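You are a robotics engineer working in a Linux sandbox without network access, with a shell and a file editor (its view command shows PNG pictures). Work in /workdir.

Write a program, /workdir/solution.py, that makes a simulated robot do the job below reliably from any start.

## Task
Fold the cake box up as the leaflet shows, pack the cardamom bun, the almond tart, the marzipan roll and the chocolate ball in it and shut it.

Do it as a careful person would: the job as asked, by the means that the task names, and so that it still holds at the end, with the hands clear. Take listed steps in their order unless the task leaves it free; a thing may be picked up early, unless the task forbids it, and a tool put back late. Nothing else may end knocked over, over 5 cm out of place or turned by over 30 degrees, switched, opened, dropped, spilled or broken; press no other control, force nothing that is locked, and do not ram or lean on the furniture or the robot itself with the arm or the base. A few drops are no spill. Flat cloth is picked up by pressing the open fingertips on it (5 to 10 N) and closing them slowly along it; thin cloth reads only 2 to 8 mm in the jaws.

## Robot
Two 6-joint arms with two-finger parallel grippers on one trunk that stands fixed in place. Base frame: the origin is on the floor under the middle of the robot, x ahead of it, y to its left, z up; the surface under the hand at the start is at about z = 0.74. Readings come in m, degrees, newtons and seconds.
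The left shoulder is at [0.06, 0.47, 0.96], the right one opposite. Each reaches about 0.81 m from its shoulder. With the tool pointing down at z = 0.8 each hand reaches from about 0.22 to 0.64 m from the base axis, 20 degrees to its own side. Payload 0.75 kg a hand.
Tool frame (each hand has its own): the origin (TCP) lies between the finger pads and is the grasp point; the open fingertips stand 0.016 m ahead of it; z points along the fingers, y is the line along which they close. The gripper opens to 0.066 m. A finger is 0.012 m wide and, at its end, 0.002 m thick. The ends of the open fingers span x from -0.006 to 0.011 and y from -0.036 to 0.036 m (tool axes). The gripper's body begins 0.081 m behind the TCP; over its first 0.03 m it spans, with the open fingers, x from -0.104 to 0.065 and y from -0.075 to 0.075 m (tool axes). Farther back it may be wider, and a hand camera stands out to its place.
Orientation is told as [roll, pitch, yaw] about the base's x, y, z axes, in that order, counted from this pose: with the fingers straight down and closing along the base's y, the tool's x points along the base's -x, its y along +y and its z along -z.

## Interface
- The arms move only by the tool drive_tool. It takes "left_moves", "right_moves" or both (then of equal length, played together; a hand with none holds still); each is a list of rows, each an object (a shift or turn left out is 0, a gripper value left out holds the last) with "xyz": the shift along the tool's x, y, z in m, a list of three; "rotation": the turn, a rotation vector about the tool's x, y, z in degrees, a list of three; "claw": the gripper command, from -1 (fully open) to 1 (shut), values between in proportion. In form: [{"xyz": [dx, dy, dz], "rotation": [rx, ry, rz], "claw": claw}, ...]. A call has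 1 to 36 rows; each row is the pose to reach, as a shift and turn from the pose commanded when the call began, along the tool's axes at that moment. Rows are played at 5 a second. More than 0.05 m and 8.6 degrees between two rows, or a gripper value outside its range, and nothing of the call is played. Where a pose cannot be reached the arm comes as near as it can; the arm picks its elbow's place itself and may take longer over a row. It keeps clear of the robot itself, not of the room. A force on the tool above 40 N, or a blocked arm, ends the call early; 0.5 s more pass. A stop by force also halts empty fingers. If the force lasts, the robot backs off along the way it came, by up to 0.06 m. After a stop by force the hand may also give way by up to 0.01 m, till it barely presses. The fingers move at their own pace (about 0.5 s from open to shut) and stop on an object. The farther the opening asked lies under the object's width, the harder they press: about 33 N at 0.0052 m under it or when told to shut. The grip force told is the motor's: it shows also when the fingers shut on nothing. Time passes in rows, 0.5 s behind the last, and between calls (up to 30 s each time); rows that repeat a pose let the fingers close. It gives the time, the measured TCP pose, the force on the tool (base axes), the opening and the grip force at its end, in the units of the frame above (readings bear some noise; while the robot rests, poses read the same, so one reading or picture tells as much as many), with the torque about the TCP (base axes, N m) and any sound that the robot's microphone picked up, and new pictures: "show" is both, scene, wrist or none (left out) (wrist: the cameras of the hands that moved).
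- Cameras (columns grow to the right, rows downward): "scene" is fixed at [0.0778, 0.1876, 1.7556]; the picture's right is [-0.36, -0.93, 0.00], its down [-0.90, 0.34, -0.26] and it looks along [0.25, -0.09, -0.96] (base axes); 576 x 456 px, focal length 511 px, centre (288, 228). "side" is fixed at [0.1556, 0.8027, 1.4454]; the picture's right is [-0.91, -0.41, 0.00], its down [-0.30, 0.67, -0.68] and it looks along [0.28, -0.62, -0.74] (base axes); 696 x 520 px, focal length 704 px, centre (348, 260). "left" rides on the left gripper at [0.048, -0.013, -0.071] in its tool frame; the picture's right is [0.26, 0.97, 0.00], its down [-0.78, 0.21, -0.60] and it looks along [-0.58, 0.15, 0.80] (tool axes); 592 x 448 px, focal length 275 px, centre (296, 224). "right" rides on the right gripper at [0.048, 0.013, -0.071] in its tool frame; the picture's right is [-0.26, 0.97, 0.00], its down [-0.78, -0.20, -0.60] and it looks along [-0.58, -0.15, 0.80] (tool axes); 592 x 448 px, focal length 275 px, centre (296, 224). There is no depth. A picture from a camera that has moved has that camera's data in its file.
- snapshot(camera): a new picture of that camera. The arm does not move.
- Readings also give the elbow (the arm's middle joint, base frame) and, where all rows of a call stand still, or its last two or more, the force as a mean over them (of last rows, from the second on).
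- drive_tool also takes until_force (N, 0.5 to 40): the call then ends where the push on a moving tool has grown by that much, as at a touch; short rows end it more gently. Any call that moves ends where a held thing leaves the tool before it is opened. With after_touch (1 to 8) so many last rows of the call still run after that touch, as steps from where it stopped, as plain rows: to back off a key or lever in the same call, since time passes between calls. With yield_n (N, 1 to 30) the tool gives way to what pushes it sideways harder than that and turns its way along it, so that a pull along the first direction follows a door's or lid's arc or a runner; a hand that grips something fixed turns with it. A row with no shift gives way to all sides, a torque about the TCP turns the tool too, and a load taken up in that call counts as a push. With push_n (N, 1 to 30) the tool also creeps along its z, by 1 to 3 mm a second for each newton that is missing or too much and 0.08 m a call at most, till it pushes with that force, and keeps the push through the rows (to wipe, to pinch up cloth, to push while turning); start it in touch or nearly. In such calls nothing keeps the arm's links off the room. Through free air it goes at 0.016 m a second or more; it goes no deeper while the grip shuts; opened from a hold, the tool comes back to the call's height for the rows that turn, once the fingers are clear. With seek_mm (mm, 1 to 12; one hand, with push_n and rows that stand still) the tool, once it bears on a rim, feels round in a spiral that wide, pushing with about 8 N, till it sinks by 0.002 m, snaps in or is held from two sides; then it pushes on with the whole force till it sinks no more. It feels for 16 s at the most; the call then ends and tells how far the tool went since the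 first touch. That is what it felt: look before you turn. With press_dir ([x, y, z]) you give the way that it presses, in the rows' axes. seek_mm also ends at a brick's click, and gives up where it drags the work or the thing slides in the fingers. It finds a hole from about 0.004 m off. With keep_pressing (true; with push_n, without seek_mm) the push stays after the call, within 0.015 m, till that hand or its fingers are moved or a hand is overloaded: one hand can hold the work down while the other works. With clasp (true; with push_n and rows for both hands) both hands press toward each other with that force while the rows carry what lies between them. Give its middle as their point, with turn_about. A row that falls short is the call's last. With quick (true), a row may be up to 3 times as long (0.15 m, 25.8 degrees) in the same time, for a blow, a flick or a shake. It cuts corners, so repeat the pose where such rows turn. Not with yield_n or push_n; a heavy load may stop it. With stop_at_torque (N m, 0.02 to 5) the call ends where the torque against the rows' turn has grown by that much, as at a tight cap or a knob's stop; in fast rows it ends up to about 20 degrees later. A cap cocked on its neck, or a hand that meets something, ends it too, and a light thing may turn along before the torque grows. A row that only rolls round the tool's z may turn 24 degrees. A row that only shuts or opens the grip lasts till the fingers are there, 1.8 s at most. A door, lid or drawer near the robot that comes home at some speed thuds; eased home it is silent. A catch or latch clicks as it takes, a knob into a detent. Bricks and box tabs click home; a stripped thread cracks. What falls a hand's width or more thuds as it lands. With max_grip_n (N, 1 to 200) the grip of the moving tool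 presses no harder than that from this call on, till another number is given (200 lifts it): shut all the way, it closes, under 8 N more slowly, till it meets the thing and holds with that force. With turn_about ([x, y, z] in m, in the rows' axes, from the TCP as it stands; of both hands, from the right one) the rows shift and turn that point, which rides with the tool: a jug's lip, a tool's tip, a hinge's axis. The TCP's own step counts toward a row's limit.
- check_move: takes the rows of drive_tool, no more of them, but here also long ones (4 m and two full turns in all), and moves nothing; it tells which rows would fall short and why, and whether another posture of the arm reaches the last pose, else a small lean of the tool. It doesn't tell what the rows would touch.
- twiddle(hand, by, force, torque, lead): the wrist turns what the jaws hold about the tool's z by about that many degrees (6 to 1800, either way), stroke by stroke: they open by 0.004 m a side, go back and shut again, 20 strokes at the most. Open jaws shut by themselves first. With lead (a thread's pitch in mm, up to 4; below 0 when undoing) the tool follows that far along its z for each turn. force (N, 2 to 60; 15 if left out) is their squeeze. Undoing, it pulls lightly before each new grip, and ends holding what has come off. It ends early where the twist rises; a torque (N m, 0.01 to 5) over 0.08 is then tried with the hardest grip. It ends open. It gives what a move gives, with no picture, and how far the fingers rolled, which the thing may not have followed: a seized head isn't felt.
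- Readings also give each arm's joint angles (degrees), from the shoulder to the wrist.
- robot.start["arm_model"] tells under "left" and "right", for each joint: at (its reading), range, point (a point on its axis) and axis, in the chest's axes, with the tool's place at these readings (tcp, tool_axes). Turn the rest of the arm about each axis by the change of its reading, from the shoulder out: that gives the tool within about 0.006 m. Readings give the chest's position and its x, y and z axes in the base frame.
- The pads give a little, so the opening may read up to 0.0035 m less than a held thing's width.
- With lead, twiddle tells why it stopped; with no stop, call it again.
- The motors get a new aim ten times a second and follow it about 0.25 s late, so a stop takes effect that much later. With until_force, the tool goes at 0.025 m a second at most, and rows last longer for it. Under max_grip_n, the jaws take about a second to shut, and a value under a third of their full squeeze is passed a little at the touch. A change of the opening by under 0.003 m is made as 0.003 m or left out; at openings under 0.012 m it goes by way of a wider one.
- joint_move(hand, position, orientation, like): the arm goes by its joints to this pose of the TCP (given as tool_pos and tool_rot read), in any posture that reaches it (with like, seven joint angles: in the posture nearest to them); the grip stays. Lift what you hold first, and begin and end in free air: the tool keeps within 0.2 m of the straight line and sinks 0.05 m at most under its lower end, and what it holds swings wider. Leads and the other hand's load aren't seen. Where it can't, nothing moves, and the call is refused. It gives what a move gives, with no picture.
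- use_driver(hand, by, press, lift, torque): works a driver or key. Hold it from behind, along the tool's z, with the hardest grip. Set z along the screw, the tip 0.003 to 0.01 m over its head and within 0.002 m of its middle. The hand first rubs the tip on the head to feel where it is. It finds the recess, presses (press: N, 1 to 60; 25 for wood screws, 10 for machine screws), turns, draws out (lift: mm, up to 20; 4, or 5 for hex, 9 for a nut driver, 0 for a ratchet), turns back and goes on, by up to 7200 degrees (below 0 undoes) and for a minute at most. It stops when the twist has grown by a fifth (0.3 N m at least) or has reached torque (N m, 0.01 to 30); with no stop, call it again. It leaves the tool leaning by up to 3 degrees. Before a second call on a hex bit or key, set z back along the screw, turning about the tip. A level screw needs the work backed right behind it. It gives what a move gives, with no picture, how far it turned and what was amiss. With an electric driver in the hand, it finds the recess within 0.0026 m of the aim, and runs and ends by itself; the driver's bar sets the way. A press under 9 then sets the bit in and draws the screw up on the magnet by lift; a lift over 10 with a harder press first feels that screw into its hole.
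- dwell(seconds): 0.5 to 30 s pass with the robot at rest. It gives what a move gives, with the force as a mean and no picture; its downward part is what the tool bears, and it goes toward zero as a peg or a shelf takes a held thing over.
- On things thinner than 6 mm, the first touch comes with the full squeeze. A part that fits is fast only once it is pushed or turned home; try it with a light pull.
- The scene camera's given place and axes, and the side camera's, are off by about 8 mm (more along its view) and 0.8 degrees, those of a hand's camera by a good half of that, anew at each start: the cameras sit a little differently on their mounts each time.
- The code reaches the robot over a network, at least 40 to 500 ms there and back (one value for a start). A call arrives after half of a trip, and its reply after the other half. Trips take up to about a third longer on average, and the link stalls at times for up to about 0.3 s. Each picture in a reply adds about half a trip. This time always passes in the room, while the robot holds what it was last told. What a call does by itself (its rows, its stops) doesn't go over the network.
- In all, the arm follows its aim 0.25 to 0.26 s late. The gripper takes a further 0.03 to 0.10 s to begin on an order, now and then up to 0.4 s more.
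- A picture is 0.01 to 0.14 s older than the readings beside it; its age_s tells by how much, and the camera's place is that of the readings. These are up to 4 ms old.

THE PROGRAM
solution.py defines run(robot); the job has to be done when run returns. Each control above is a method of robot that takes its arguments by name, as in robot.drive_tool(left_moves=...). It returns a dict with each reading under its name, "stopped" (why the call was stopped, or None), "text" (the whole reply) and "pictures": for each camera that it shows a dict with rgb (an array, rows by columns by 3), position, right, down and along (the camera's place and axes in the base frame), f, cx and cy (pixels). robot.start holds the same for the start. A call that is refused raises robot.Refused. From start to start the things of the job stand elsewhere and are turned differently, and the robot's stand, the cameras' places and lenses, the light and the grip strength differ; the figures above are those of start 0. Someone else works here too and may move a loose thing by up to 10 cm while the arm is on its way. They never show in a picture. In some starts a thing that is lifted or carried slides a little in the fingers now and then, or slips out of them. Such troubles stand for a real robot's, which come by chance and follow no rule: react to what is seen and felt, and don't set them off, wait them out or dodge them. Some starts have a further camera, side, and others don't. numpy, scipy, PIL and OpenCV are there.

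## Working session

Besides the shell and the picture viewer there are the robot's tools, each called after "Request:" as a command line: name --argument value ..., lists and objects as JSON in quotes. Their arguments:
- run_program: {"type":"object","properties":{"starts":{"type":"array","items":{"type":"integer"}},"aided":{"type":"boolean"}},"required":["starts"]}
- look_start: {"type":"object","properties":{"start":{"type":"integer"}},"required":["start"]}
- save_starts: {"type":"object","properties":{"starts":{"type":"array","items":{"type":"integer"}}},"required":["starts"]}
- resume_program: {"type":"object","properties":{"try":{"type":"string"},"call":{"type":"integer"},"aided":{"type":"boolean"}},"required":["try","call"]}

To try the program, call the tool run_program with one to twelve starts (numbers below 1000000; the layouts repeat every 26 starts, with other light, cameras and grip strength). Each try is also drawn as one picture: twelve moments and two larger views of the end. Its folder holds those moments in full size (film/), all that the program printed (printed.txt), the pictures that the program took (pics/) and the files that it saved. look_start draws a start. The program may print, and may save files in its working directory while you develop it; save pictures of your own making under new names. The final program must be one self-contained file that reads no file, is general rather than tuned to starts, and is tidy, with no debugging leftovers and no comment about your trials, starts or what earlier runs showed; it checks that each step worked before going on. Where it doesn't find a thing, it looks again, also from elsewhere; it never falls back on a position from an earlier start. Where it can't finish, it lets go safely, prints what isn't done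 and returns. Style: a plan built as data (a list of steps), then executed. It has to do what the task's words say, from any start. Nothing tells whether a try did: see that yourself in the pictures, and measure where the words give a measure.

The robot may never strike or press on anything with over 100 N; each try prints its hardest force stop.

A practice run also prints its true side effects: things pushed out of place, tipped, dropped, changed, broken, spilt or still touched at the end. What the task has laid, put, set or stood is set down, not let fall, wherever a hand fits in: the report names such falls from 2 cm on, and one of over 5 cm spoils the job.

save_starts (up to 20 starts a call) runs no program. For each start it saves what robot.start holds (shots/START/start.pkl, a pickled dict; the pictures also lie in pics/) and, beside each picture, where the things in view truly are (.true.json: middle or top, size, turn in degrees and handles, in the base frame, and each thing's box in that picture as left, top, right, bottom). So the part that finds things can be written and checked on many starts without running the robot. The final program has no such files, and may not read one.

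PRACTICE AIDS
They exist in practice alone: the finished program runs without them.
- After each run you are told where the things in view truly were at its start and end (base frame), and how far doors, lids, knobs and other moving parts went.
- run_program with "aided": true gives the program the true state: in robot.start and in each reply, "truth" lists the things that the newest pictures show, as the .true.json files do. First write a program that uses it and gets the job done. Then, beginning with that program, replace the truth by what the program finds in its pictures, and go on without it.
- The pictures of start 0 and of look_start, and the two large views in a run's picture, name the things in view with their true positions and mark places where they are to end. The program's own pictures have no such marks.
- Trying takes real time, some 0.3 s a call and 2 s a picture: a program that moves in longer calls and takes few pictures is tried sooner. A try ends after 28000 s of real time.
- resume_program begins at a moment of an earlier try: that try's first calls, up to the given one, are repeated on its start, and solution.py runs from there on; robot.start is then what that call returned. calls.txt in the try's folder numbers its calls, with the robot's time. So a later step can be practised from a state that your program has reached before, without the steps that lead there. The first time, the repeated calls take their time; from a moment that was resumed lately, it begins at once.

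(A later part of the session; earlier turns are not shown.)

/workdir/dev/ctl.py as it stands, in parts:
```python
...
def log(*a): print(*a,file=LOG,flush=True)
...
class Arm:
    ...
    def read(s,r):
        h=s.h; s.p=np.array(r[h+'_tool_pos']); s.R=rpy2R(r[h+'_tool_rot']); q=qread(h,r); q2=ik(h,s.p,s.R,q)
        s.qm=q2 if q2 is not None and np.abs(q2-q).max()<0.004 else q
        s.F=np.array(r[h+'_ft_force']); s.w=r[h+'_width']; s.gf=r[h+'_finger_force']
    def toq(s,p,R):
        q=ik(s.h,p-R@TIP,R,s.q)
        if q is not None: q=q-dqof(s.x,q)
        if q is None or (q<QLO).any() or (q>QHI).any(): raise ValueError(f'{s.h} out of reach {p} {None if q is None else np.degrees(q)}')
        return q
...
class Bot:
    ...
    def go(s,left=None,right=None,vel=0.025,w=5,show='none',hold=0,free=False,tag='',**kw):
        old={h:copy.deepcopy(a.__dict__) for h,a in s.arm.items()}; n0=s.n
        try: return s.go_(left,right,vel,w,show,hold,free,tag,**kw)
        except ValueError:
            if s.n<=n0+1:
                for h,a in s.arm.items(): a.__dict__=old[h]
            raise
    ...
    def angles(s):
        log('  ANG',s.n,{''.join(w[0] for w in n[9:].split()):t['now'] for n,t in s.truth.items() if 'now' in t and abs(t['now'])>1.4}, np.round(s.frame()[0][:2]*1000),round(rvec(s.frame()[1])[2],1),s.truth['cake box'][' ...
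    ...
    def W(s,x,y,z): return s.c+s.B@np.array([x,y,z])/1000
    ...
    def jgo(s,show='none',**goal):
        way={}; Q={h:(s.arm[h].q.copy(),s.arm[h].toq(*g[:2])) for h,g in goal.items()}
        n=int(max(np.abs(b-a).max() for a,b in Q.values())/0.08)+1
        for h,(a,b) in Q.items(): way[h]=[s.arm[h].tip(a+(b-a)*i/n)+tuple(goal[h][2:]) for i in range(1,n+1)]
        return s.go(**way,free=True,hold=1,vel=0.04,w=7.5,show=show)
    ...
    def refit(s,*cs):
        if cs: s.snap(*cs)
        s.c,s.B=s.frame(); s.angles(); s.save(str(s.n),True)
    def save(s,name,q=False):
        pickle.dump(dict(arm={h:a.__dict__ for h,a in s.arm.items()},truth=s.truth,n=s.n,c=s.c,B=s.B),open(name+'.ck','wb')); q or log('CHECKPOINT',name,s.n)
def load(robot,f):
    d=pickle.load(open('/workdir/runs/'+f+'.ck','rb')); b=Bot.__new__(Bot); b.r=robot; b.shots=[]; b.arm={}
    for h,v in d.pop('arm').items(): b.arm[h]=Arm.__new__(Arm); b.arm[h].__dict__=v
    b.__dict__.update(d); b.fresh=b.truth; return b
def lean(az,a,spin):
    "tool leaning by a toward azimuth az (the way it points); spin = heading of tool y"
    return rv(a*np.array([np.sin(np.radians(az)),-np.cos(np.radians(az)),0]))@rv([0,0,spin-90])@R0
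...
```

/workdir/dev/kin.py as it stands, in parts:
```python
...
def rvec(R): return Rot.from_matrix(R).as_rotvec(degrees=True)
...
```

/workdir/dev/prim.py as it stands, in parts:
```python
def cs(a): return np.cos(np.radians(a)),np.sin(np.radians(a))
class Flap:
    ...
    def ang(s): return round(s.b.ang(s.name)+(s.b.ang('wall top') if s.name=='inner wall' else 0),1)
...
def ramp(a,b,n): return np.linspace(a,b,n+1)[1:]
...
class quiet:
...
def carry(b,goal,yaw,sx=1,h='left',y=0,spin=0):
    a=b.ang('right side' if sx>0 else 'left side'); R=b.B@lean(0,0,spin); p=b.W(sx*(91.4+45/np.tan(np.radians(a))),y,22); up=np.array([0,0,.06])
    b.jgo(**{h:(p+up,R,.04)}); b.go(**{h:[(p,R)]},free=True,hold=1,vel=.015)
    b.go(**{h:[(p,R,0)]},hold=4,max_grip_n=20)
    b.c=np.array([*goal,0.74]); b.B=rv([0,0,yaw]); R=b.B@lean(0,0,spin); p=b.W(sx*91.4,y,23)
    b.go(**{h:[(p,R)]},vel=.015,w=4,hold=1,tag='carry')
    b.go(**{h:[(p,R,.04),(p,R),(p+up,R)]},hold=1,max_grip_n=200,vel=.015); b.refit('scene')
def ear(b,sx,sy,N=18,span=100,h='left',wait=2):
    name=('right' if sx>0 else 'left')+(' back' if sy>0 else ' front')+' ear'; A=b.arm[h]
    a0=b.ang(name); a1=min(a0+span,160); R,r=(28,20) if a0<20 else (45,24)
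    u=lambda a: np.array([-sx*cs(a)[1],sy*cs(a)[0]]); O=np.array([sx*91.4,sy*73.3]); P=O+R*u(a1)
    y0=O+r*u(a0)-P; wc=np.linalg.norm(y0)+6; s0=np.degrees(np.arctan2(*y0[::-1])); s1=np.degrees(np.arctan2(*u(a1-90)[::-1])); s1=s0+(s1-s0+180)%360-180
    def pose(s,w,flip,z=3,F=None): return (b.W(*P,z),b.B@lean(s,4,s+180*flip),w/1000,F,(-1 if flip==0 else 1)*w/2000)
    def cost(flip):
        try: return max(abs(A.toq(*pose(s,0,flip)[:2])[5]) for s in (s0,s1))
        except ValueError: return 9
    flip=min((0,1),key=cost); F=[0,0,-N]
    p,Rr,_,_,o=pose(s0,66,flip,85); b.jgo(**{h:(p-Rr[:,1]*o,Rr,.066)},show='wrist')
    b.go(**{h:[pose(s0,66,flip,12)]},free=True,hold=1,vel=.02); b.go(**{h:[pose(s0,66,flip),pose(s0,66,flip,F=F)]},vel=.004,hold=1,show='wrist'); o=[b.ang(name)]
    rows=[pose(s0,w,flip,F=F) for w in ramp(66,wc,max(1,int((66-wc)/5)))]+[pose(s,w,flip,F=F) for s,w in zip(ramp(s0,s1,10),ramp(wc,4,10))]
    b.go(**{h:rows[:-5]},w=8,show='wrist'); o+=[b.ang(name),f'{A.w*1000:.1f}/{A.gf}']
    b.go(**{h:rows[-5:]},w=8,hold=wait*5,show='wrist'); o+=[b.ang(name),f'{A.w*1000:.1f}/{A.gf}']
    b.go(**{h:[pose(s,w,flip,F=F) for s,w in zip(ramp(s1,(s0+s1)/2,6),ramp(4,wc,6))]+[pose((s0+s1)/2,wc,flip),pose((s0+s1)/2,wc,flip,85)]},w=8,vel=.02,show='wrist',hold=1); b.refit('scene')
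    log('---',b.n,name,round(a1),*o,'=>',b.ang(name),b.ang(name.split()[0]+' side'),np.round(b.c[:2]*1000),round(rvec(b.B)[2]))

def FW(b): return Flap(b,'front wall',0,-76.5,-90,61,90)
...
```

```bash
cd /workdir; cat dev/ctl.py; cat mk.sh lg2.sh
```

```text
import copy
LOG=open('log.txt','w')
def log(*a): print(*a,file=LOG,flush=True)
def claw(w): return float(np.clip(1-2*w/0.066,-1,1))
BAND=np.radians([0.17,1.1,0.45,0.25,0.4,0.3])
KP=np.array([43,265,227,10.4,37,10.4])
class Arm:
    push=np.zeros(3)
    def __init__(s,h,r):
        s.h=h; s.read(r); s.q=s.qm.copy(); s.lag=np.zeros(6); s.bias=np.zeros(6); s.cmd=fk(h,s.q); s.moved=np.zeros(6); s.x=np.zeros(18); s.des=s.tip(s.q)
    def tip(s,q):
        p,R=fk(s.h,q+dqof(s.x,q)); return p+R@TIP,R
    def read(s,r):
        h=s.h; s.p=np.array(r[h+'_tool_pos']); s.R=rpy2R(r[h+'_tool_rot']); q=qread(h,r); q2=ik(h,s.p,s.R,q)
        s.qm=q2 if q2 is not None and np.abs(q2-q).max()<0.004 else q
        s.F=np.array(r[h+'_ft_force']); s.w=r[h+'_width']; s.gf=r[h+'_finger_force']
    def toq(s,p,R):
        q=ik(s.h,p-R@TIP,R,s.q)
        if q is not None: q=q-dqof(s.x,q)
        if q is None or (q<QLO).any() or (q>QHI).any(): raise ValueError(f'{s.h} out of reach {p} {None if q is None else np.degrees(q)}')
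        return q
    def step(s,p,R,F=None,off=0):
        q=s.toq(p,R); d=q-s.q; s.moved+=np.abs(d); s.lag=np.clip(s.lag+4*d,-BAND,BAND); s.q=q; s.des=(p,R)
        ff=0 if F is None else fk(s.h,q,True).T@np.r_[F,np.cross(R@(TIP+[0,off,0]),F)]/KP
        s.push=np.zeros(3) if F is None else F
        k=np.ones(6); k[1:3]=max(.2,1+min(0,s.push[2])/28)
        return fk(s.h,np.clip(q+s.lag*k-s.bias+ff,QLO,QHI))
class Bot:
    def __init__(s, robot):
        s.r=robot; s.arm={h:Arm(h,robot.start) for h in SH}; s.truth={}; s.take(robot.start); s.n=0; s.shots=[]; s.c,s.B=s.frame()
    def take(s,r):
        s.last=r
        for a in s.arm.values():
            if 'left_tool_pos' in r: a.read(r)
        for t in r.get('truth') or []: s.truth[t['name']]=t
        if r.get('truth') and r.get('pictures'): s.fresh={t['name']:t for t in r['truth']}
    def poses(s,h,way,vel,w):
        "way points: (p,R,grip,F,off): p is the place of the point `off` along tool y from the tips' middle"
        p,R=s.arm[h].des; out=[]; F=s.arm[h].push
        for q in way:
            p1,R1=np.array(q[0],float),q[1]; g=q[2] if len(q)>2 else None; F1=np.array(q[3],float) if len(q)>3 and q[3] is not None else np.zeros(3); off=q[4] if len(q)>4 else 0
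            d=rvec(R.T@R1); p=p+R[:,1]*off
            n=max(1,int(np.ceil(max(np.linalg.norm(p1-p)/vel,np.linalg.norm(d)/w)-1e-6)))
            for i in range(1,n+1): Ri=R@rv(d*i/n); out.append((p+(p1-p)*i/n-Ri[:,1]*off,Ri,g,F+(F1-F)*i/n,off))
            p,R,F=p1-R1[:,1]*off,R1,F1
        return out
    def go(s,left=None,right=None,vel=0.025,w=5,show='none',hold=0,free=False,tag='',**kw):
        old={h:copy.deepcopy(a.__dict__) for h,a in s.arm.items()}; n0=s.n
        try: return s.go_(left,right,vel,w,show,hold,free,tag,**kw)
        except ValueError:
            if s.n<=n0+1:
                for h,a in s.arm.items(): a.__dict__=old[h]
            raise
    def go_(s,left,right,vel,w,show,hold,free,tag,**kw):
        P={h:s.poses(h,wy,vel,w) for h,wy in (('left',left),('right',right)) if wy}
        n=max(len(v) for v in P.values())+hold
        for h in P:
            P[h]+= [P[h][-1]]*(n-len(P[h])); a=s.arm[h]; a.moved[:]=0
            a.off=P[h][-1][4]; P[h]=[a.step(p,R,F,o)+(g,) for p,R,g,F,o in P[h]]
        while True:
            bad=None; prev={h:s.arm[h].cmd+(None,) for h in P}
            for i in range(len(P[h])):
                if any(np.linalg.norm(P[h][i][0]-prev[h][0])>0.049 or np.linalg.norm(rvec(prev[h][1].T@P[h][i][1]))>8.4 for h in P): bad=i; break
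                prev={h:P[h][i] for h in P}
            if bad is None: break
            for h in P:
                (p0,Ra,g0),(p1,Rb,g1)=prev[h],P[h][bad]; P[h].insert(bad,((p0+p1)/2,Ra@rv(rvec(Ra.T@Rb)/2),g1))
        n=len(P[h])
        j=0
        while j<n:
            a={}; i=j; j=i+1
            while j<min(n,i+36) and all(np.linalg.norm(rvec(s.arm[h].cmd[1].T@P[h][j][1]))<150 for h in P): j+=1
            for h in P:
                p0,Rc=s.arm[h].cmd; rr=[]
                for p,R,g in P[h][i:j]:
                    row={'xyz':(Rc.T@(p-p0)).tolist(),'rotation':rvec(Rc.T@R).tolist()}
                    if g is not None: row['claw']=claw(g)
                    rr.append(row)
                a[h+'_moves']=rr
            t=s.r.check_move(**a)['text']; s.n+=1
            if 'short' in t: raise ValueError(tag+' '+t[:300])
            if show!='none' and j>=n: a['show']=show
            r=s.r.drive_tool(**a,**kw); s.take(r); s.n+=1; s.keep(r)
            for h in P: s.arm[h].cmd=P[h][i:j][-1][:2]
            extra=[l for l in r['text'].split('\n') if not l.startswith(('left','right','time_s','chest','stops so far')) or 'short' in l]
            if extra: log('   TEXT',extra)
            if r['stopped']:
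                log('STOP',r['stopped'])
                for h in P:
                    a=s.arm[h]; a.q=a.qm.copy(); a.lag[:]=0; a.bias[:]=0; a.cmd=fk(h,a.q); a.des=a.tip(a.q)
                break
        for h in P:
            a=s.arm[h]; p,R=a.tip(a.qm)
            log(s.n,tag,h[0],r['time_s'],np.round(s.B.T@(p+R[:,1]*np.sign(a.off)*a.w/2-s.c)*1000,1),'e',np.round(s.B.T@(p-a.des[0])*1000,1),np.round(s.B.T@rvec(R@a.des[1].T),1),'F',np.round(s.B.T@a.F),'w',a.w,a.gf)
            if free: a.bias+=np.where(a.moved>BAND,0.4,0)*(a.qm-a.q)
        return r
    def keep(s,r):
        for c,p in (r.get('pictures') or {}).items():
            s.shots.append(dict(p,cam=c,n=s.n,q={h:a.qm for h,a in s.arm.items()},lag={h:a.lag.copy() for h,a in s.arm.items()},w={h:a.w for h,a in s.arm.items()},truth=dict(s.truth)))
    def snap(s,*cs):
        for c in cs: r=s.r.snapshot(camera=c); s.take(r); s.n+=1; s.keep(r)
        return r['pictures'][c]
    def frame(s):
        T=s.fresh; flat=lambda *ns: all(abs(s.ang(n))<2.5 for n in ns); A=[];P=[];D=[]
        K={'right side':(91.4,0,-90),'left side':(-91.4,0,90),'front wall':(0,-76.5,180),'back wall':(0,76.6,0)}
        if flat('front wall'): K['wall top']=(0,-129.7,180)
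        if flat('back wall'): K['lid']=(0,130,0)
        if flat('back wall','lid'): K.update({'right lid wing':(86.3,201.5,-90),'left lid wing':(-86.3,201.5,90),'lid flap':(0,273,0)})
        if 'cake box' in T: A.append(0); P.append(complex(*T['cake box']['centre'][:2])); D.append(np.exp(1j*np.radians(T['cake box']['yaw'])))
        for k,(x,y,a) in K.items():
            t=T.get('cake box '+k)
            if t: A.append(complex(x,y)/1000); P.append(complex(*t['pivot'][:2])); D.append(complex(*t['axis'][:2])*np.exp(-1j*np.radians(a)))
        if not A: return s.c,s.B
        A=np.array(A);P=np.array(P); r=((P-P.mean())*np.conj(A-A.mean())).sum()+np.mean(D)*.015; r/=abs(r); c=P.mean()-r*A.mean()
        return np.array([c.real,c.imag,0.74]),Rz(np.angle(r))
    def angles(s):
        log('  ANG',s.n,{''.join(w[0] for w in n[9:].split()):t['now'] for n,t in s.truth.items() if 'now' in t and abs(t['now'])>1.4}, np.round(s.frame()[0][:2]*1000),round(rvec(s.frame()[1])[2],1),s.truth['cake box']['tilt'] or '')
    def dump(s): pickle.dump(s.shots,open('shots.pkl','wb'))
    def W(s,x,y,z): return s.c+s.B@np.array([x,y,z])/1000
    def O(s,z,y): return s.B@axes(z,y)
    def jgo(s,show='none',**goal):
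        way={}; Q={h:(s.arm[h].q.copy(),s.arm[h].toq(*g[:2])) for h,g in goal.items()}
        n=int(max(np.abs(b-a).max() for a,b in Q.values())/0.08)+1
        for h,(a,b) in Q.items(): way[h]=[s.arm[h].tip(a+(b-a)*i/n)+tuple(goal[h][2:]) for i in range(1,n+1)]
        return s.go(**way,free=True,hold=1,vel=0.04,w=7.5,show=show)
    def sync(s,h,up=0.02):
        a=s.arm[h]; p=a.p+[0,0,up]; R=a.R; r=s.r.joint_move(hand=h,position=p.tolist(),orientation=Rot.from_matrix(R@R0.T).as_euler('xyz',degrees=True).tolist()); s.take(r); s.n+=1
        a.cmd=(p,R); a.q=ik(h,p,R,a.qm); a.lag[:]=0; a.bias[:]=0; a.des=a.tip(a.q); a.push=np.zeros(3); log('SYNC',a.p-p)
    def dwell(s,t): s.take(s.r.dwell(seconds=t)); s.n+=1
    def ang(s,n): return s.truth.get('cake box '+n,{'now':0})['now']
    def refit(s,*cs):
        if cs: s.snap(*cs)
        s.c,s.B=s.frame(); s.angles(); s.save(str(s.n),True)
    def save(s,name,q=False):
        pickle.dump(dict(arm={h:a.__dict__ for h,a in s.arm.items()},truth=s.truth,n=s.n,c=s.c,B=s.B),open(name+'.ck','wb')); q or log('CHECKPOINT',name,s.n)
def load(robot,f):
    d=pickle.load(open('/workdir/runs/'+f+'.ck','rb')); b=Bot.__new__(Bot); b.r=robot; b.shots=[]; b.arm={}
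    for h,v in d.pop('arm').items(): b.arm[h]=Arm.__new__(Arm); b.arm[h].__dict__=v
    b.__dict__.update(d); b.fresh=b.truth; return b
def lean(az,a,spin):
    "tool leaning by a toward azimuth az (the way it points); spin = heading of tool y"
    return rv(a*np.array([np.sin(np.radians(az)),-np.cos(np.radians(az)),0]))@rv([0,0,spin-90])@R0
def prefix(robot):
    b=Bot(robot); W=b.W; B=b.B
    park={'left':(np.array([0.30,0.42,0.98]),R0),'right':(np.array([0.30,-0.35,0.98]),R0)}
    b.jgo(**park); b.snap('scene','side')
    for p,R in [(W(50,150,130),lean(0,0,0)),(W(60,60,110),lean(-90,30,30)),(W(60,-60,100),lean(-60,20,90)),(W(20,60,110),lean(180,25,90)),(W(-40,120,130),lean(180,15,170)),(W(40,200,130),lean(90,15,140))]:
        b.jgo(left=(p,B@R,0.066),show='wrist')
    b.jgo(left=park['left'])
    for p,R in [(W(60,-120,130),lean(90,15,90)),(W(60,-20,100),lean(70,40,130)),(W(0,-30,110),lean(110,30,180)),(W(20,-80,90),lean(90,35,60)),(W(-20,-160,110),lean(90,5,170))]:
        b.jgo(right=(p,B@R,0.066),show='wrist')
    for h,a in b.arm.items(): a.x=calibrate(h,[p for p in b.shots if p['cam']==h],b.c,b.B); a.des=a.tip(a.q)
    b.save('cal'); return b

def at(p,R,side,w):
    "tool tip-centre when the finger on `side` (+-1 along tool y) has its tip at p"
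    return p-R[:,1]*side*w/2
cat dev/kin.py dev/vis0.py dev/cal0.py dev/ctl.py dev/prim.py dev/$1.py > solution.py
python3 dev/dry.py 2>&1 | tail -${2:-8}
python3 - "$@" <<'EOP'
import glob,re,sys
L=open(sorted(glob.glob('/workdir/runs/*'))[-1]+'/log.txt').read().split('\n'); out=[]
for l in L:
    if re.match(r'\S*  [lr] ',l) or l.startswith('   TEXT'): continue
    l=re.sub(r'\s+',' ',l).replace("'",'').replace('[ ','[').replace(' ]',']').replace('. ',' ').replace('.]',']').replace(': ',':')
    if l.startswith(' ANG') and out and 'ANG' not in out[-1] and not out[-1].startswith('---'): out[-1]+=l
    else: out.append(l)
print('\n'.join(o[:int(sys.argv[2]) if len(sys.argv)>2 else 220] for o in out[-int(sys.argv[1]):]))
EOP
```

Request:
resume_program --try "041_start19" --call 622 --aided true

```text
start 19: the program ran to its end; ended at 1017 s after 121 calls; force stops 4, the hardest at 46 N; side effects: none; picture: runs/042_start19/film.png
truly, at the start (base frame, m): cake box middle [0.314, 0.13, 0.741], turned -5.0 degrees; cardamom bun middle [0.374, -0.297, 0.757], turned 47.0 degrees; cake box inside top [0.314, 0.132, 0.743], turned -5.0 degrees; almond tart middle [0.364, -0.173, 0.757], turned 131.0 degrees; marzipan roll middle [0.304, -0.236, 0.756], turned 142.0 degrees; chocolate ball middle [0.433, -0.238, 0.759], turned 47.0 degrees; cake box front wall middle [0.305, 0.027, 0.741], turned to -0.0 degrees (shut 90.0, open 0.0); cake box wall top middle [0.303, -0.002, 0.741], turned to -0.0 degrees (shut 90.0, open 0.0); cake box right front ear middle [0.423, 0.018, 0.741], turned to -0.0 degrees (shut 90.0, open 0.0); cake box right side middle [0.432, 0.12, 0.741], turned to -0.0 degrees (shut 90.0, open 0.0); cake box inner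 wall middle [0.3, -0.032, 0.741], turned to -0.0 degrees (shut 90.0, open 0.0); cake box left front ear middle [0.188, 0.038, 0.741], turned to -0.0 degrees (shut 90.0, open 0.0); cake box back wall middle [0.323, 0.233, 0.741], turned to -0.0 degrees (shut 90.0, open 0.0); cake box left side middle [0.196, 0.14, 0.741], turned to -0.0 degrees (shut 90.0, open 0.0); cake box right back ear middle [0.44, 0.223, 0.741], turned to 0.0 degrees (shut 90.0, open 0.0); cake tray middle [0.367, -0.235, 0.745], turned 47.0 degrees
truly, at the end (base frame, m): cake box middle [0.384, 0.207, 0.742], turned -4.0 degrees; cardamom bun middle [0.374, -0.297, 0.757], turned 47.0 degrees; cake box inside top [0.384, 0.209, 0.743], turned -4.0 degrees; almond tart middle [0.364, -0.173, 0.757], turned 131.0 degrees; marzipan roll middle [0.304, -0.236, 0.756], turned 142.0 degrees; chocolate ball middle [0.433, -0.238, 0.759], turned 47.0 degrees; cake box inner wall middle [0.376, 0.083, 0.792], turned to 78.7 degrees (shut 90.0, open 0.0); cake box wall top middle [0.376, 0.08, 0.765], turned to 1.5 degrees (shut 90.0, open 0.0); cake box front wall middle [0.377, 0.107, 0.753], turned to 24.7 degrees (shut 90.0, open 0.0); cake box right front ear middle [0.462, 0.109, 0.775], turned to 49.7 degrees (shut 90.0, open 0.0); cake box left front ear middle [0.294, 0.121, 0.776], turned to 51.0 degrees (shut 90.0, open 0.0); cake box right side middle [0.488, 0.2, 0.765], turned to 61.9 degrees (shut 90.0, open 0.0); cake box left side middle [0.281, 0.214, 0.765], turned to 61.9 degrees (shut 90.0, open 0.0); cake box right back ear middle [0.475, 0.293, 0.775], turned to 49.7 degrees (shut 90.0, open 0.0); cake box left back ear middle [0.306, 0.306, 0.775], turned to 46.0 degrees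 (shut 90.0, open 0.0); cake box back wall middle [0.391, 0.31, 0.742], turned to -0.0 degrees (shut 90.0, open 0.0)
truly, parts that move: cake box front wall turns from 90 (shut) to 0 (open) degrees: -0 at the start, -0.4 to 55.6 on the way, 24.7 at the end; cake box wall top turns from 90 (shut) to 0 (open) degrees: -0 at the start, -2.2 to 9.4 on the way, 1.5 at the end; cake box right front ear turns from 90 (shut) to 0 (open) degrees: -0 at the start, -0.1 to 94 on the way, 49.7 at the end; cake box right side turns from 90 (shut) to 0 (open) degrees: -0 at the start, -0 to 133.5 on the way, 61.9 at the end; cake box inner wall turns from 90 (shut) to 0 (open) degrees: -0 at the start, -0 to 140 on the way, 78.7 at the end; cake box left front ear turns from 90 (shut) to 0 (open) degrees: -0 at the start, -1 to 95.1 on the way, 51 at the end; cake box back wall turns from 90 (shut) to 0 (open) degrees: -0 at the start, -3 to 0.6 on the way, -0 at the end; cake box left side turns from 90 (shut) to 0 (open) degrees: -0 at the start, -0 to 129.9 on the way, 61.9 at the end
```

```bash
cd /workdir; ./lg2.sh 50 230
```

```text
--- 646 right front ear 100 -0.1 54.6 22.9/0.1 94.0 4.5/0.0 => 49.8 76.8 [412 204] 0
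--- 659 right back ear 101 1.3 54.8 23.2/0.1 96.8 3.4/0.4 => 50.2 77.0 [414 199] 1
--- 672 left back ear 100 -1.1 35.5 22.1/0.0 86.6 3.3/0.0 => 46.5 72.7 [421 184] -8
--- 696 left front ear 100 -0.4 46.1 23.1/0.0 95.1 3.4/0.1 => 51.0 72.9 [414 209] 3
 ANG 707 {rfe:49.2, rs:77.0, iw:81.9, lfe:50.9, ls:72.6, rbe:49.9, lf:90.5, llw:89.4, rlw:75.1, lbe:46.2} [381 200] 0.1 
--- 724 front wall 55.9/10 z2.5 t0.1 F19 | 55.4/10 z3.9 t19.0 F15 18.0 | 54.9/10 z5.8 t41.6 F25 38.8 => 11.3 [383 201]
 ANG 724 {fw:11.3, wt:1.5, rfe:49.8, rs:73.5, iw:82.6, lfe:51.0, ls:70.1, rbe:49.8, lf:90.5, llw:89.4, rlw:75.1, lbe:46.0} [383 201] -1.6 
--- 1 62.4/8 z2.6 t1.0 F21 11.8 | 62 60.4/6 z3.0 t21.8 F16 34.4 | 62 57.8/6 z4.1 t42.5 F22 55.3 | 57.8/6 z4.0 t42.9 F21 55.5 => 24.7 [384 207]
 ANG 743 {fw:24.7, wt:1.5, rfe:49.7, rs:61.9, iw:78.7, lfe:51.0, ls:61.9, rbe:49.7, lf:90.5, llw:89.4, rlw:75.1, lbe:46.0} [384 207] -3.9 
```

View /workdir/runs/042_start19/film.png

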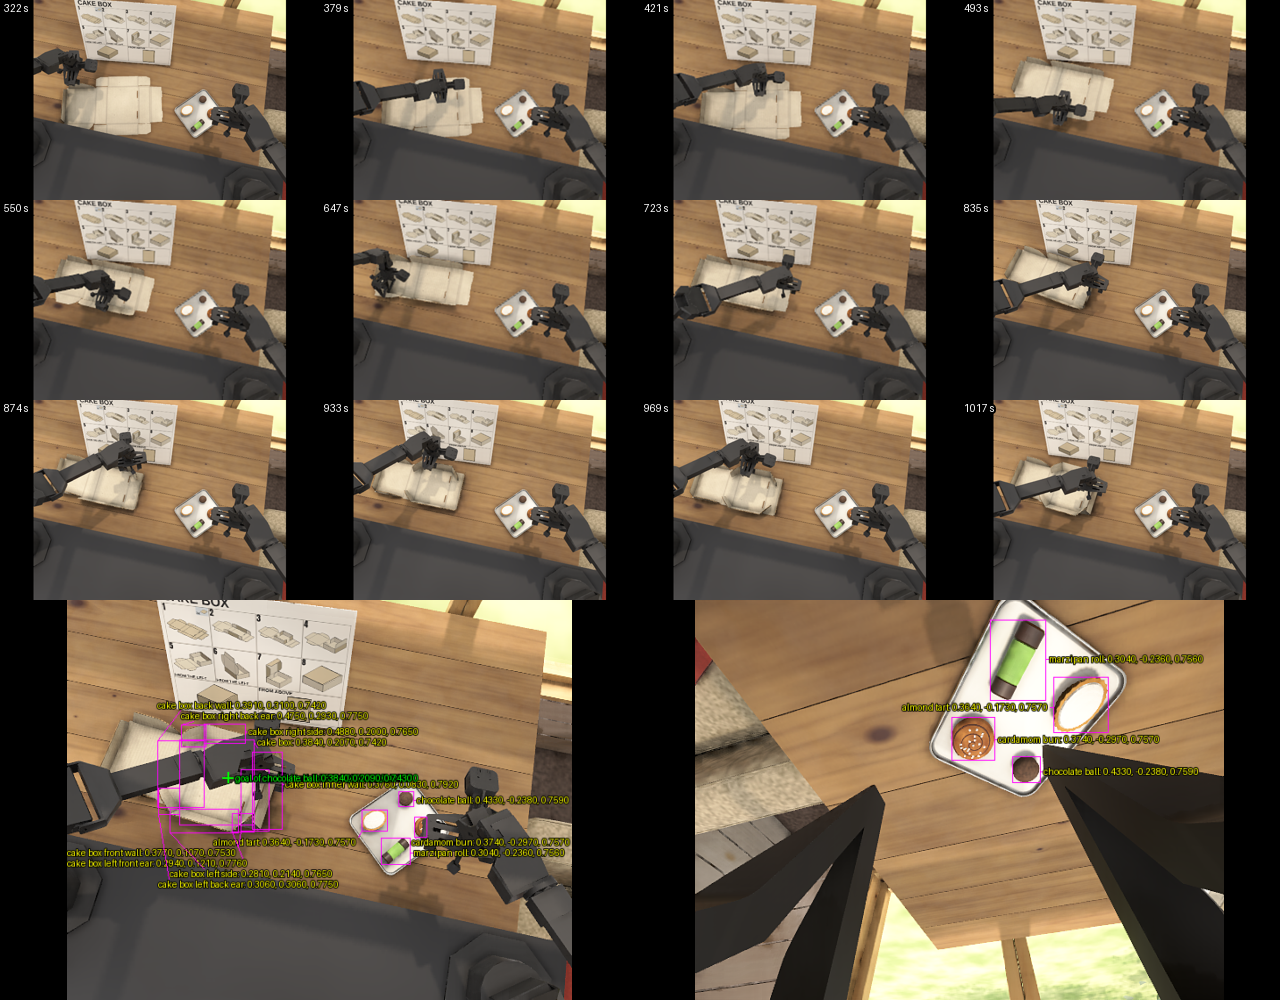

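```bash
cd /workdir; ls runs/042_start19 runs/042_start19/pics | head -80; ls runs/042_start19/film
```

```text
runs/042_start19:
633.ck
646.ck
659.ck
672.ck
683.ck
696.ck
707.ck
724.ck
743.ck
calls.txt
film
film.png
log.txt
pics
printed.txt
solution.py

runs/042_start19/pics:
681_scene.json
681_scene.png
692_scene.json
692_scene.png
694_left.json
694_left.png
698_left.json
698_left.png
700_left.json
700_left.png
702_left.json
702_left.png
704_left.json
704_left.png
705_scene.json
705_scene.png
707_left.json
707_left.png
711_left.json
711_left.png
713_left.json
713_left.png
715_left.json
715_left.png
717_left.json
717_left.png
718_scene.json
718_scene.png
720_left.json
720_left.png
724_left.json
724_left.png
726_left.json
726_left.png
728_left.json
728_left.png
730_left.json
730_left.png
731_scene.json
731_scene.png
742_scene.json
742_scene.png
744_left.json
744_left.png
748_left.json
748_left.png
750_left.json
750_left.png
752_left.json
752_left.png
754_left.json
754_left.png
755_scene.json
755_scene.png
766_scene.json
766_scene.png
774_left.json
774_left.png
776_left.json
776_left.png
778_left.json
00_322s.png
01_379s.png
02_421s.png
03_493s.png
04_550s.png
05_647s.png
06_723s.png
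07_835s.png
08_874s.png
09_933s.png
10_969s.png
11_1017s.png
```

```bash
cd /workdir; ls runs/042_start19/pics | grep png | tail -16 | tr '\n' ' '; cd runs/042_start19/pics; python3 ../../../dev/mont.py 1500 3 766_scene.png 774_left.png 776_left.png 778_left.png $(ls *.png | tail -5); ls /workdir/v /workdir/runs/042_start19/pics/v 2>/dev/null | head; cat /workdir/dev/mont.py
```

```text
750_left.png 752_left.png 754_left.png 755_scene.png 766_scene.png 774_left.png 776_left.png 778_left.png 782_left.png 783_scene.png 791_left.png 793_left.png 795_left.png 797_left.png 801_left.png 802_scene.png /workdir/v:
a.png
b.png
fits.pkl
fits2.pkl
m0.png
m1.png
import sys,os
from PIL import Image, ImageDraw
def mont(files,out='v/a.png',cols=None,W=592):
    cols=cols or (3 if len(files)>4 else 2 if len(files)>1 else 1)
    H=int(W*0.77); rows=(len(files)+cols-1)//cols
    M=Image.new('RGB',(W*cols,H*rows))
    for i,f in enumerate(files):
        im=Image.open(f).convert('RGB'); k=min(W/im.width,H/im.height); im=im.resize((int(im.width*k),int(im.height*k)),Image.LANCZOS)
        ImageDraw.Draw(im).text((3,3),os.path.basename(f),fill=(255,0,0)); M.paste(im,((i%cols)*W,(i//cols)*H))
    M.save(out)
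if __name__=='__main__':
    a=sys.argv[1:]; W=592; cols=None
    if a[0].isdigit(): W=int(a.pop(0))
    if a[0].isdigit(): cols=int(a.pop(0))
    mont(a,W=W,cols=cols)Traceback (most recent call last):
  File "/workdir/runs/042_start19/pics/../../../dev/mont.py", line 15, in <module>
    mont(a,W=W,cols=cols)
    ~~~~^^^^^^^^^^^^^^^^^
  File "/workdir/runs/042_start19/pics/../../../dev/mont.py", line 10, in mont
    M.save(out)
    ~~~~~~^^^^^
    fp = builtins.open(filename, "w+b")
FileNotFoundError: [Errno 2] No such file or directory: 'v/a.png'
```

```bash
cd /workdir; P=runs/042_start19/pics; python3 dev/mont.py 480 3 $P/766_scene.png $P/774_left.png $P/778_left.png $P/791_left.png $P/795_left.png $P/802_scene.png
```

```text
(no output)
```

View /workdir/v/a.png

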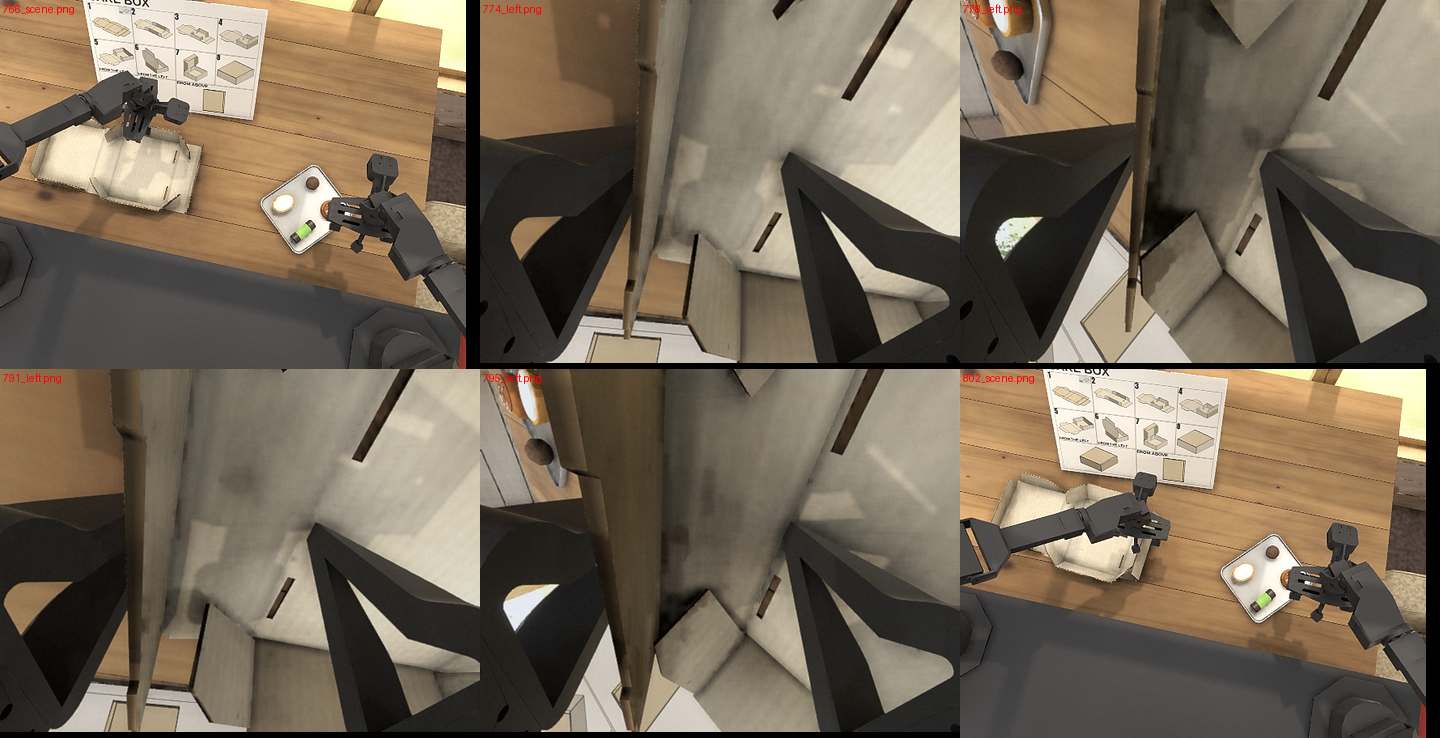

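```bash
cd /workdir; python3 - <<'E'
s=open('dev/prim.py').read()
i=s.index('def ear('); j=s.index('def FW(')
new='''def ear(b,sx,sy,a1=140,R=38,N=20,h='left',wait=2,r=26):
    name=('right' if sx>0 else 'left')+(' back' if sy>0 else ' front')+' ear'; A=b.arm[h]; side=name.split()[0]+' side'
    a0=b.ang(name); out=50*cs(b.ang(side))[0]
    u=lambda a: np.array([-sx*cs(a)[1],sy*cs(a)[0]]); O=np.array([sx*91.4,sy*73.3]); P=O+R*u(a1)
    hd=lambda v: np.degrees(np.arctan2(v[1],v[0])); sl=hd(u(a0-80)); un=lambda s: sl+(s-sl+180)%360-180
    path=[]
    for t in np.linspace(0,1,15):
        a=a0+(a1-a0)*t; C=O+(r+(R-r)*t)*u(a)+(3+max(0,out*cs(a)[0])*.5)*u(a-90); v=C-P; path.append((hd(v),min(66,np.linalg.norm(v))))
    S=np.degrees(np.unwrap(np.radians([sl]+[p[0] for p in path]))); Wd=[66]+[p[1] for p in path]
    def pose(s,w,flip,z=3,F=None): return (b.W(*P,z),b.B@lean(s,4,s+180*flip),w/1000,F,(-1 if flip==0 else 1)*w/2000)
    def cost(flip):
        try: q=np.unwrap([A.toq(*pose(s,0,flip)[:2])[5] for s in S]); return abs(q).max()
        except ValueError: return 9
    flip=min((0,1),key=cost); F=[0,0,-N]
    p,Rr,_,_,o=pose(sl,66,flip,85); b.jgo(**{h:(p-Rr[:,1]*o,Rr,.066)})
    b.go(**{h:[pose(sl,66,flip,12)]},free=True,hold=1,vel=.02); b.go(**{h:[pose(sl,66,flip),pose(sl,66,flip,F=F)]},vel=.004,hold=1,show='wrist'); o=[flip,b.ang(name)]
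    rows=[pose(s,w,flip,F=F) for s,w in zip(S[1:],Wd[1:])]
    for k in (rows[:3],rows[3:9],rows[9:]):
        b.go(**{h:k},w=8,show='wrist',hold=wait*5 if k[-1] is rows[-1] else 0); o+=['|',b.ang(name),b.ang(side),f'{A.w*1000:.1f}/{A.gf}']
    k=int(np.argmin(np.abs(np.linspace(a0,a1,15)-.5*a1))); s=S[1+k]; w=min(66,Wd[1+k]+12)
    b.go(**{h:[pose(a,x,flip,F=F) for a,x in zip(ramp(S[-1],s,6),ramp(4,w,6))]+[pose(s,w,flip),pose(s,w,flip,85)]},w=8,vel=.02,hold=1); b.refit('scene')
    log('---',b.n,name,round(a1),*o,'=>',b.ang(name),b.ang(side),np.round(b.c[:2]*1000),round(rvec(b.B)[2]))

'''
open('dev/prim.py','w').write(s[:i]+new+s[j:])
E
cat > dev/e29.py <<'E'
def run(robot):
    b=load(robot,'041_start19/622')
    for sx,sy,aa in ((1,-1,[(140,38)]),(1,1,[(155,44)]),(-1,1,[(100,28),(150,42)]),(-1,-1,[(125,33),(155,44)])):
      for a,R in aa:
       with quiet():
        if np.linalg.norm(b.c[:2]-(.41,.2))>.015: carry(b,(.41,.2),0)
        ear(b,sx,sy,a,R)
    with quiet(): carry(b,(.38,.2),0)
    b.angles()
E
./mk.sh e29
```

```text
dry ok 156 s
```

Request:
resume_program --try "041_start19" --call 622 --aided true

```text
start 19: the program ran to its end; ended at 1040 s after 138 calls; force stops 0; side effects: none; picture: runs/043_start19/film.png
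truly, at the start (base frame, m): cake box middle [0.314, 0.13, 0.741], turned -5.0 degrees; cardamom bun middle [0.374, -0.297, 0.757], turned 47.0 degrees; cake box inside top [0.314, 0.132, 0.743], turned -5.0 degrees; almond tart middle [0.364, -0.173, 0.757], turned 131.0 degrees; marzipan roll middle [0.304, -0.236, 0.756], turned 142.0 degrees; chocolate ball middle [0.433, -0.238, 0.759], turned 47.0 degrees; cake box front wall middle [0.305, 0.027, 0.741], turned to -0.0 degrees (shut 90.0, open 0.0); cake box wall top middle [0.303, -0.002, 0.741], turned to -0.0 degrees (shut 90.0, open 0.0); cake box right front ear middle [0.423, 0.018, 0.741], turned to -0.0 degrees (shut 90.0, open 0.0); cake box right side middle [0.432, 0.12, 0.741], turned to -0.0 degrees (shut 90.0, open 0.0); cake box inner wall middle [0.3, -0.032, 0.741], turned to -0.0 degrees (shut 90.0, open 0.0); cake box left front ear middle [0.188, 0.038, 0.741], turned to -0.0 degrees (shut 90.0, open 0.0); cake box back wall middle [0.323, 0.233, 0.741], turned to -0.0 degrees (shut 90.0, open 0.0); cake box left side middle [0.196, 0.14, 0.741], turned to -0.0 degrees (shut 90.0, open 0.0); cake box right back ear middle [0.44, 0.223, 0.741], turned to 0.0 degrees (shut 90.0, open 0.0); cake tray middle [0.367, -0.235, 0.745], turned 47.0 degrees
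truly, at the end (base frame, m): cake box middle [0.379, 0.199, 0.742], turned 0.0 degrees; cardamom bun middle [0.374, -0.297, 0.757], turned 47.0 degrees; cake box inside top [0.379, 0.201, 0.743], turned 0.0 degrees; almond tart middle [0.364, -0.173, 0.757], turned 131.0 degrees; marzipan roll middle [0.304, -0.236, 0.756], turned 142.0 degrees; chocolate ball middle [0.433, -0.238, 0.759], turned 47.0 degrees; cake box right side middle [0.477, 0.199, 0.768], turned to 77.1 degrees (shut 90.0, open 0.0); cake box right front ear middle [0.449, 0.117, 0.774], turned to 73.0 degrees (shut 90.0, open 0.0); cake box right back ear middle [0.449, 0.277, 0.774], turned to 80.6 degrees (shut 90.0, open 0.0); cake box front wall middle [0.379, 0.096, 0.741], turned to -0.0 degrees (shut 90.0, open 0.0); cake box back wall middle [0.379, 0.302, 0.742], turned to 0.0 degrees (shut 90.0, open 0.0); cake box inner wall middle [0.379, 0.059, 0.768], turned to 81.7 degrees (shut 90.0, open 0.0); cake box wall top middle [0.379, 0.066, 0.742], turned to 1.1 degrees (shut 90.0, open 0.0); cake box leaflet middle [0.663, 0.164, 0.873], turned -86.0 degrees; cake box left front ear middle [0.305, 0.123, 0.777], turned to 83.3 degrees (shut 90.0, open 0.0); cake box left back ear middle [0.305, 0.281, 0.776], turned to 73.4 degrees (shut 90.0, open 0.0)
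truly, parts that move: cake box front wall turns from 90 (shut) to 0 (open) degrees: -0 at the start, -0.1 to 0.1 on the way, -0 at the end; cake box wall top turns from 90 (shut) to 0 (open) degrees: -0 at the start, -0 to 1.4 on the way, 1.1 at the end; cake box right front ear turns from 90 (shut) to 0 (open) degrees: -0 at the start, -0.1 to 131.9 on the way, 73 at the end; cake box right side turns from 90 (shut) to 0 (open) degrees: -0 at the start, -0 to 95.2 on the way, 77.1 at the end; cake box inner wall turns from 90 (shut) to 0 (open) degrees: -0 at the start, -0 to 82.4 on the way, 81.7 at the end; cake box left front ear turns from 90 (shut) to 0 (open) degrees: -0 at the start, -0 to 147.3 on the way, 83.3 at the end; cake box back wall turns from 90 (shut) to 0 (open) degrees: -0 at the start, -0.1 to 0.2 on the way, 0 at the end; cake box left side turns from 90 (shut) to 0 (open) degrees: -0 at the start, -0 to 92.2 on the way, 69 at the end
```

```bash
cd /workdir; ./lg2.sh 50 230
```

```text
--- 650 right front ear 140 1 -0.1 | 15.4 95.2 62.2/0.0 | 82.0 83.9 38.5/0.1 | 131.9 78.2 3.4/2.8 => 73.8 75.6 [418 210] -3
--- 665 right back ear 155 0 1.3 | 37.3 87.6 66.0/0.3 | 91.5 75.0 46.6/0.1 | 144.7 72.8 4.3/9.2 => 81.2 72.0 [429 201] 4
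--- 693 left back ear 100 0 -0.0 | 13.9 88.5 44.7/0.1 | 48.3 92.2 26.0/0.1 | 93.0 89.0 2.2/28.1 => 50.6 72.7 [406 194] -3
--- 708 left back ear 150 0 50.6 | 72.1 73.2 53.2/0.1 | 101.1 72.7 30.7/0.2 | 131.8 70.4 7.8/13.3 => 73.9 69.9 [398 189] -7
STOP stopped in row 8 (left hand):the held thing left the tool; the commanded pose is now the measured one
--- 734 left front ear 125 1 0.3 | 21.0 92.0 55.9/0.0 | 72.3 90.8 33.1/0.1 | 119.1 80.2 4.8/0.0 => 64.0 72.2 [407 201] 1
--- 749 left front ear 155 1 64.0 | 84.7 72.3 51.2/0.4 | 116.8 71.3 30.4/0.0 | 147.3 69.0 6.9/23.9 => 83.3 69.0 [399 208] 6
 ANG 760 {rfe:73.0, rs:77.1, iw:81.7, lfe:83.3, ls:69.0, rbe:80.6, lf:90.4, llw:89.4, rlw:75.1, lbe:73.4} [379 199] -0.1 
```

```bash
cd /workdir
ls v pics | head -30; python3 - <<'E'
from PIL import Image
import json
im=Image.open('/workdir/start0/pics/000_side.png'); print(im.size)
import glob
for f in sorted(glob.glob('/workdir/shots/*/pics/*.true.json')):
    d=json.load(open(f)); L=d if isinstance(d,list) else d.get('things',d)
    for t in L:
        if 'leaflet' in t['name']:
            b=t['box']; a=(b[2]-b[0])*(b[3]-b[1])
            if a>60000: print(f,b)
E
```

```text
pics:

v:
a.png
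b.png
fits.pkl
fits2.pkl
m0.png
m1.png
(696, 520)
/workdir/shots/12/pics/000_left.true.json [121, 231, 451, 448]
/workdir/shots/12/pics/000_side.true.json [445, 173, 696, 489]
/workdir/shots/13/pics/000_left.true.json [0, 206, 405, 448]
/workdir/shots/13/pics/000_side.true.json [0, 337, 376, 520]
/workdir/shots/18/pics/000_left.true.json [0, 50, 430, 448]
/workdir/shots/18/pics/000_side.true.json [82, 119, 329, 408]
/workdir/shots/8/pics/000_left.true.json [155, 186, 519, 448]
/workdir/shots/8/pics/000_side.true.json [85, 257, 396, 520]
/workdir/shots/9/pics/000_left.true.json [110, 186, 380, 419]
/workdir/shots/9/pics/000_side.true.json [88, 329, 466, 520]
```

```bash
cd /workdir; python3 - <<'E'
from PIL import Image
import json,glob
best=[]
for f in sorted(glob.glob('/workdir/shots/*/pics/000_scene.true.json')):
    d=json.load(open(f)); L=d if isinstance(d,list) else d.get('things',d)
    for t in L:
        if 'leaflet' in t['name']:
            b=t['box']; best.append(((b[2]-b[0])*(b[3]-b[1]),f,b))
best.sort(reverse=True); print(best[:3])
a,f,b=best[0]
im=Image.open(f.replace('.true.json','.png')).crop(b); im=im.resize((im.width*4,im.height*4),Image.LANCZOS); im.save('v/a.png'); print(im.size)
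E
ls runs/00*/pics | head -40 | tr '\n' ' '
```

```text
[(53212, '/workdir/shots/8/pics/000_scene.true.json', [0, 47, 212, 298]), (44198, '/workdir/shots/12/pics/000_scene.true.json', [0, 0, 287, 154]), (37023, '/workdir/shots/18/pics/000_scene.true.json', [213, 333, 514, 456])]
(848, 1004)
runs/003_start3/pics: 000_left.json 000_left.png 000_right.json 000_right.png 000_scene.json 000_scene.png 000_side.json 000_side.png 001_left.json 001_left.png 001_scene.json 001_scene.png 002_left.json 002_left.png 002_scene.json 002_scene.png 014_left.json 014_left.png 015_side.json 015_side.png 016_scene.json 016_scene.png 019_left.json 019_left.png 019_right.json 019_right.png 019_scene.json 019_scene.png 020_side.json 020_side.png  runs/004_start20/pics: 000_left.json 000_left.png 000_right.json 000_right.png 000_scene.json 000_scene.png 000_side.json 
```

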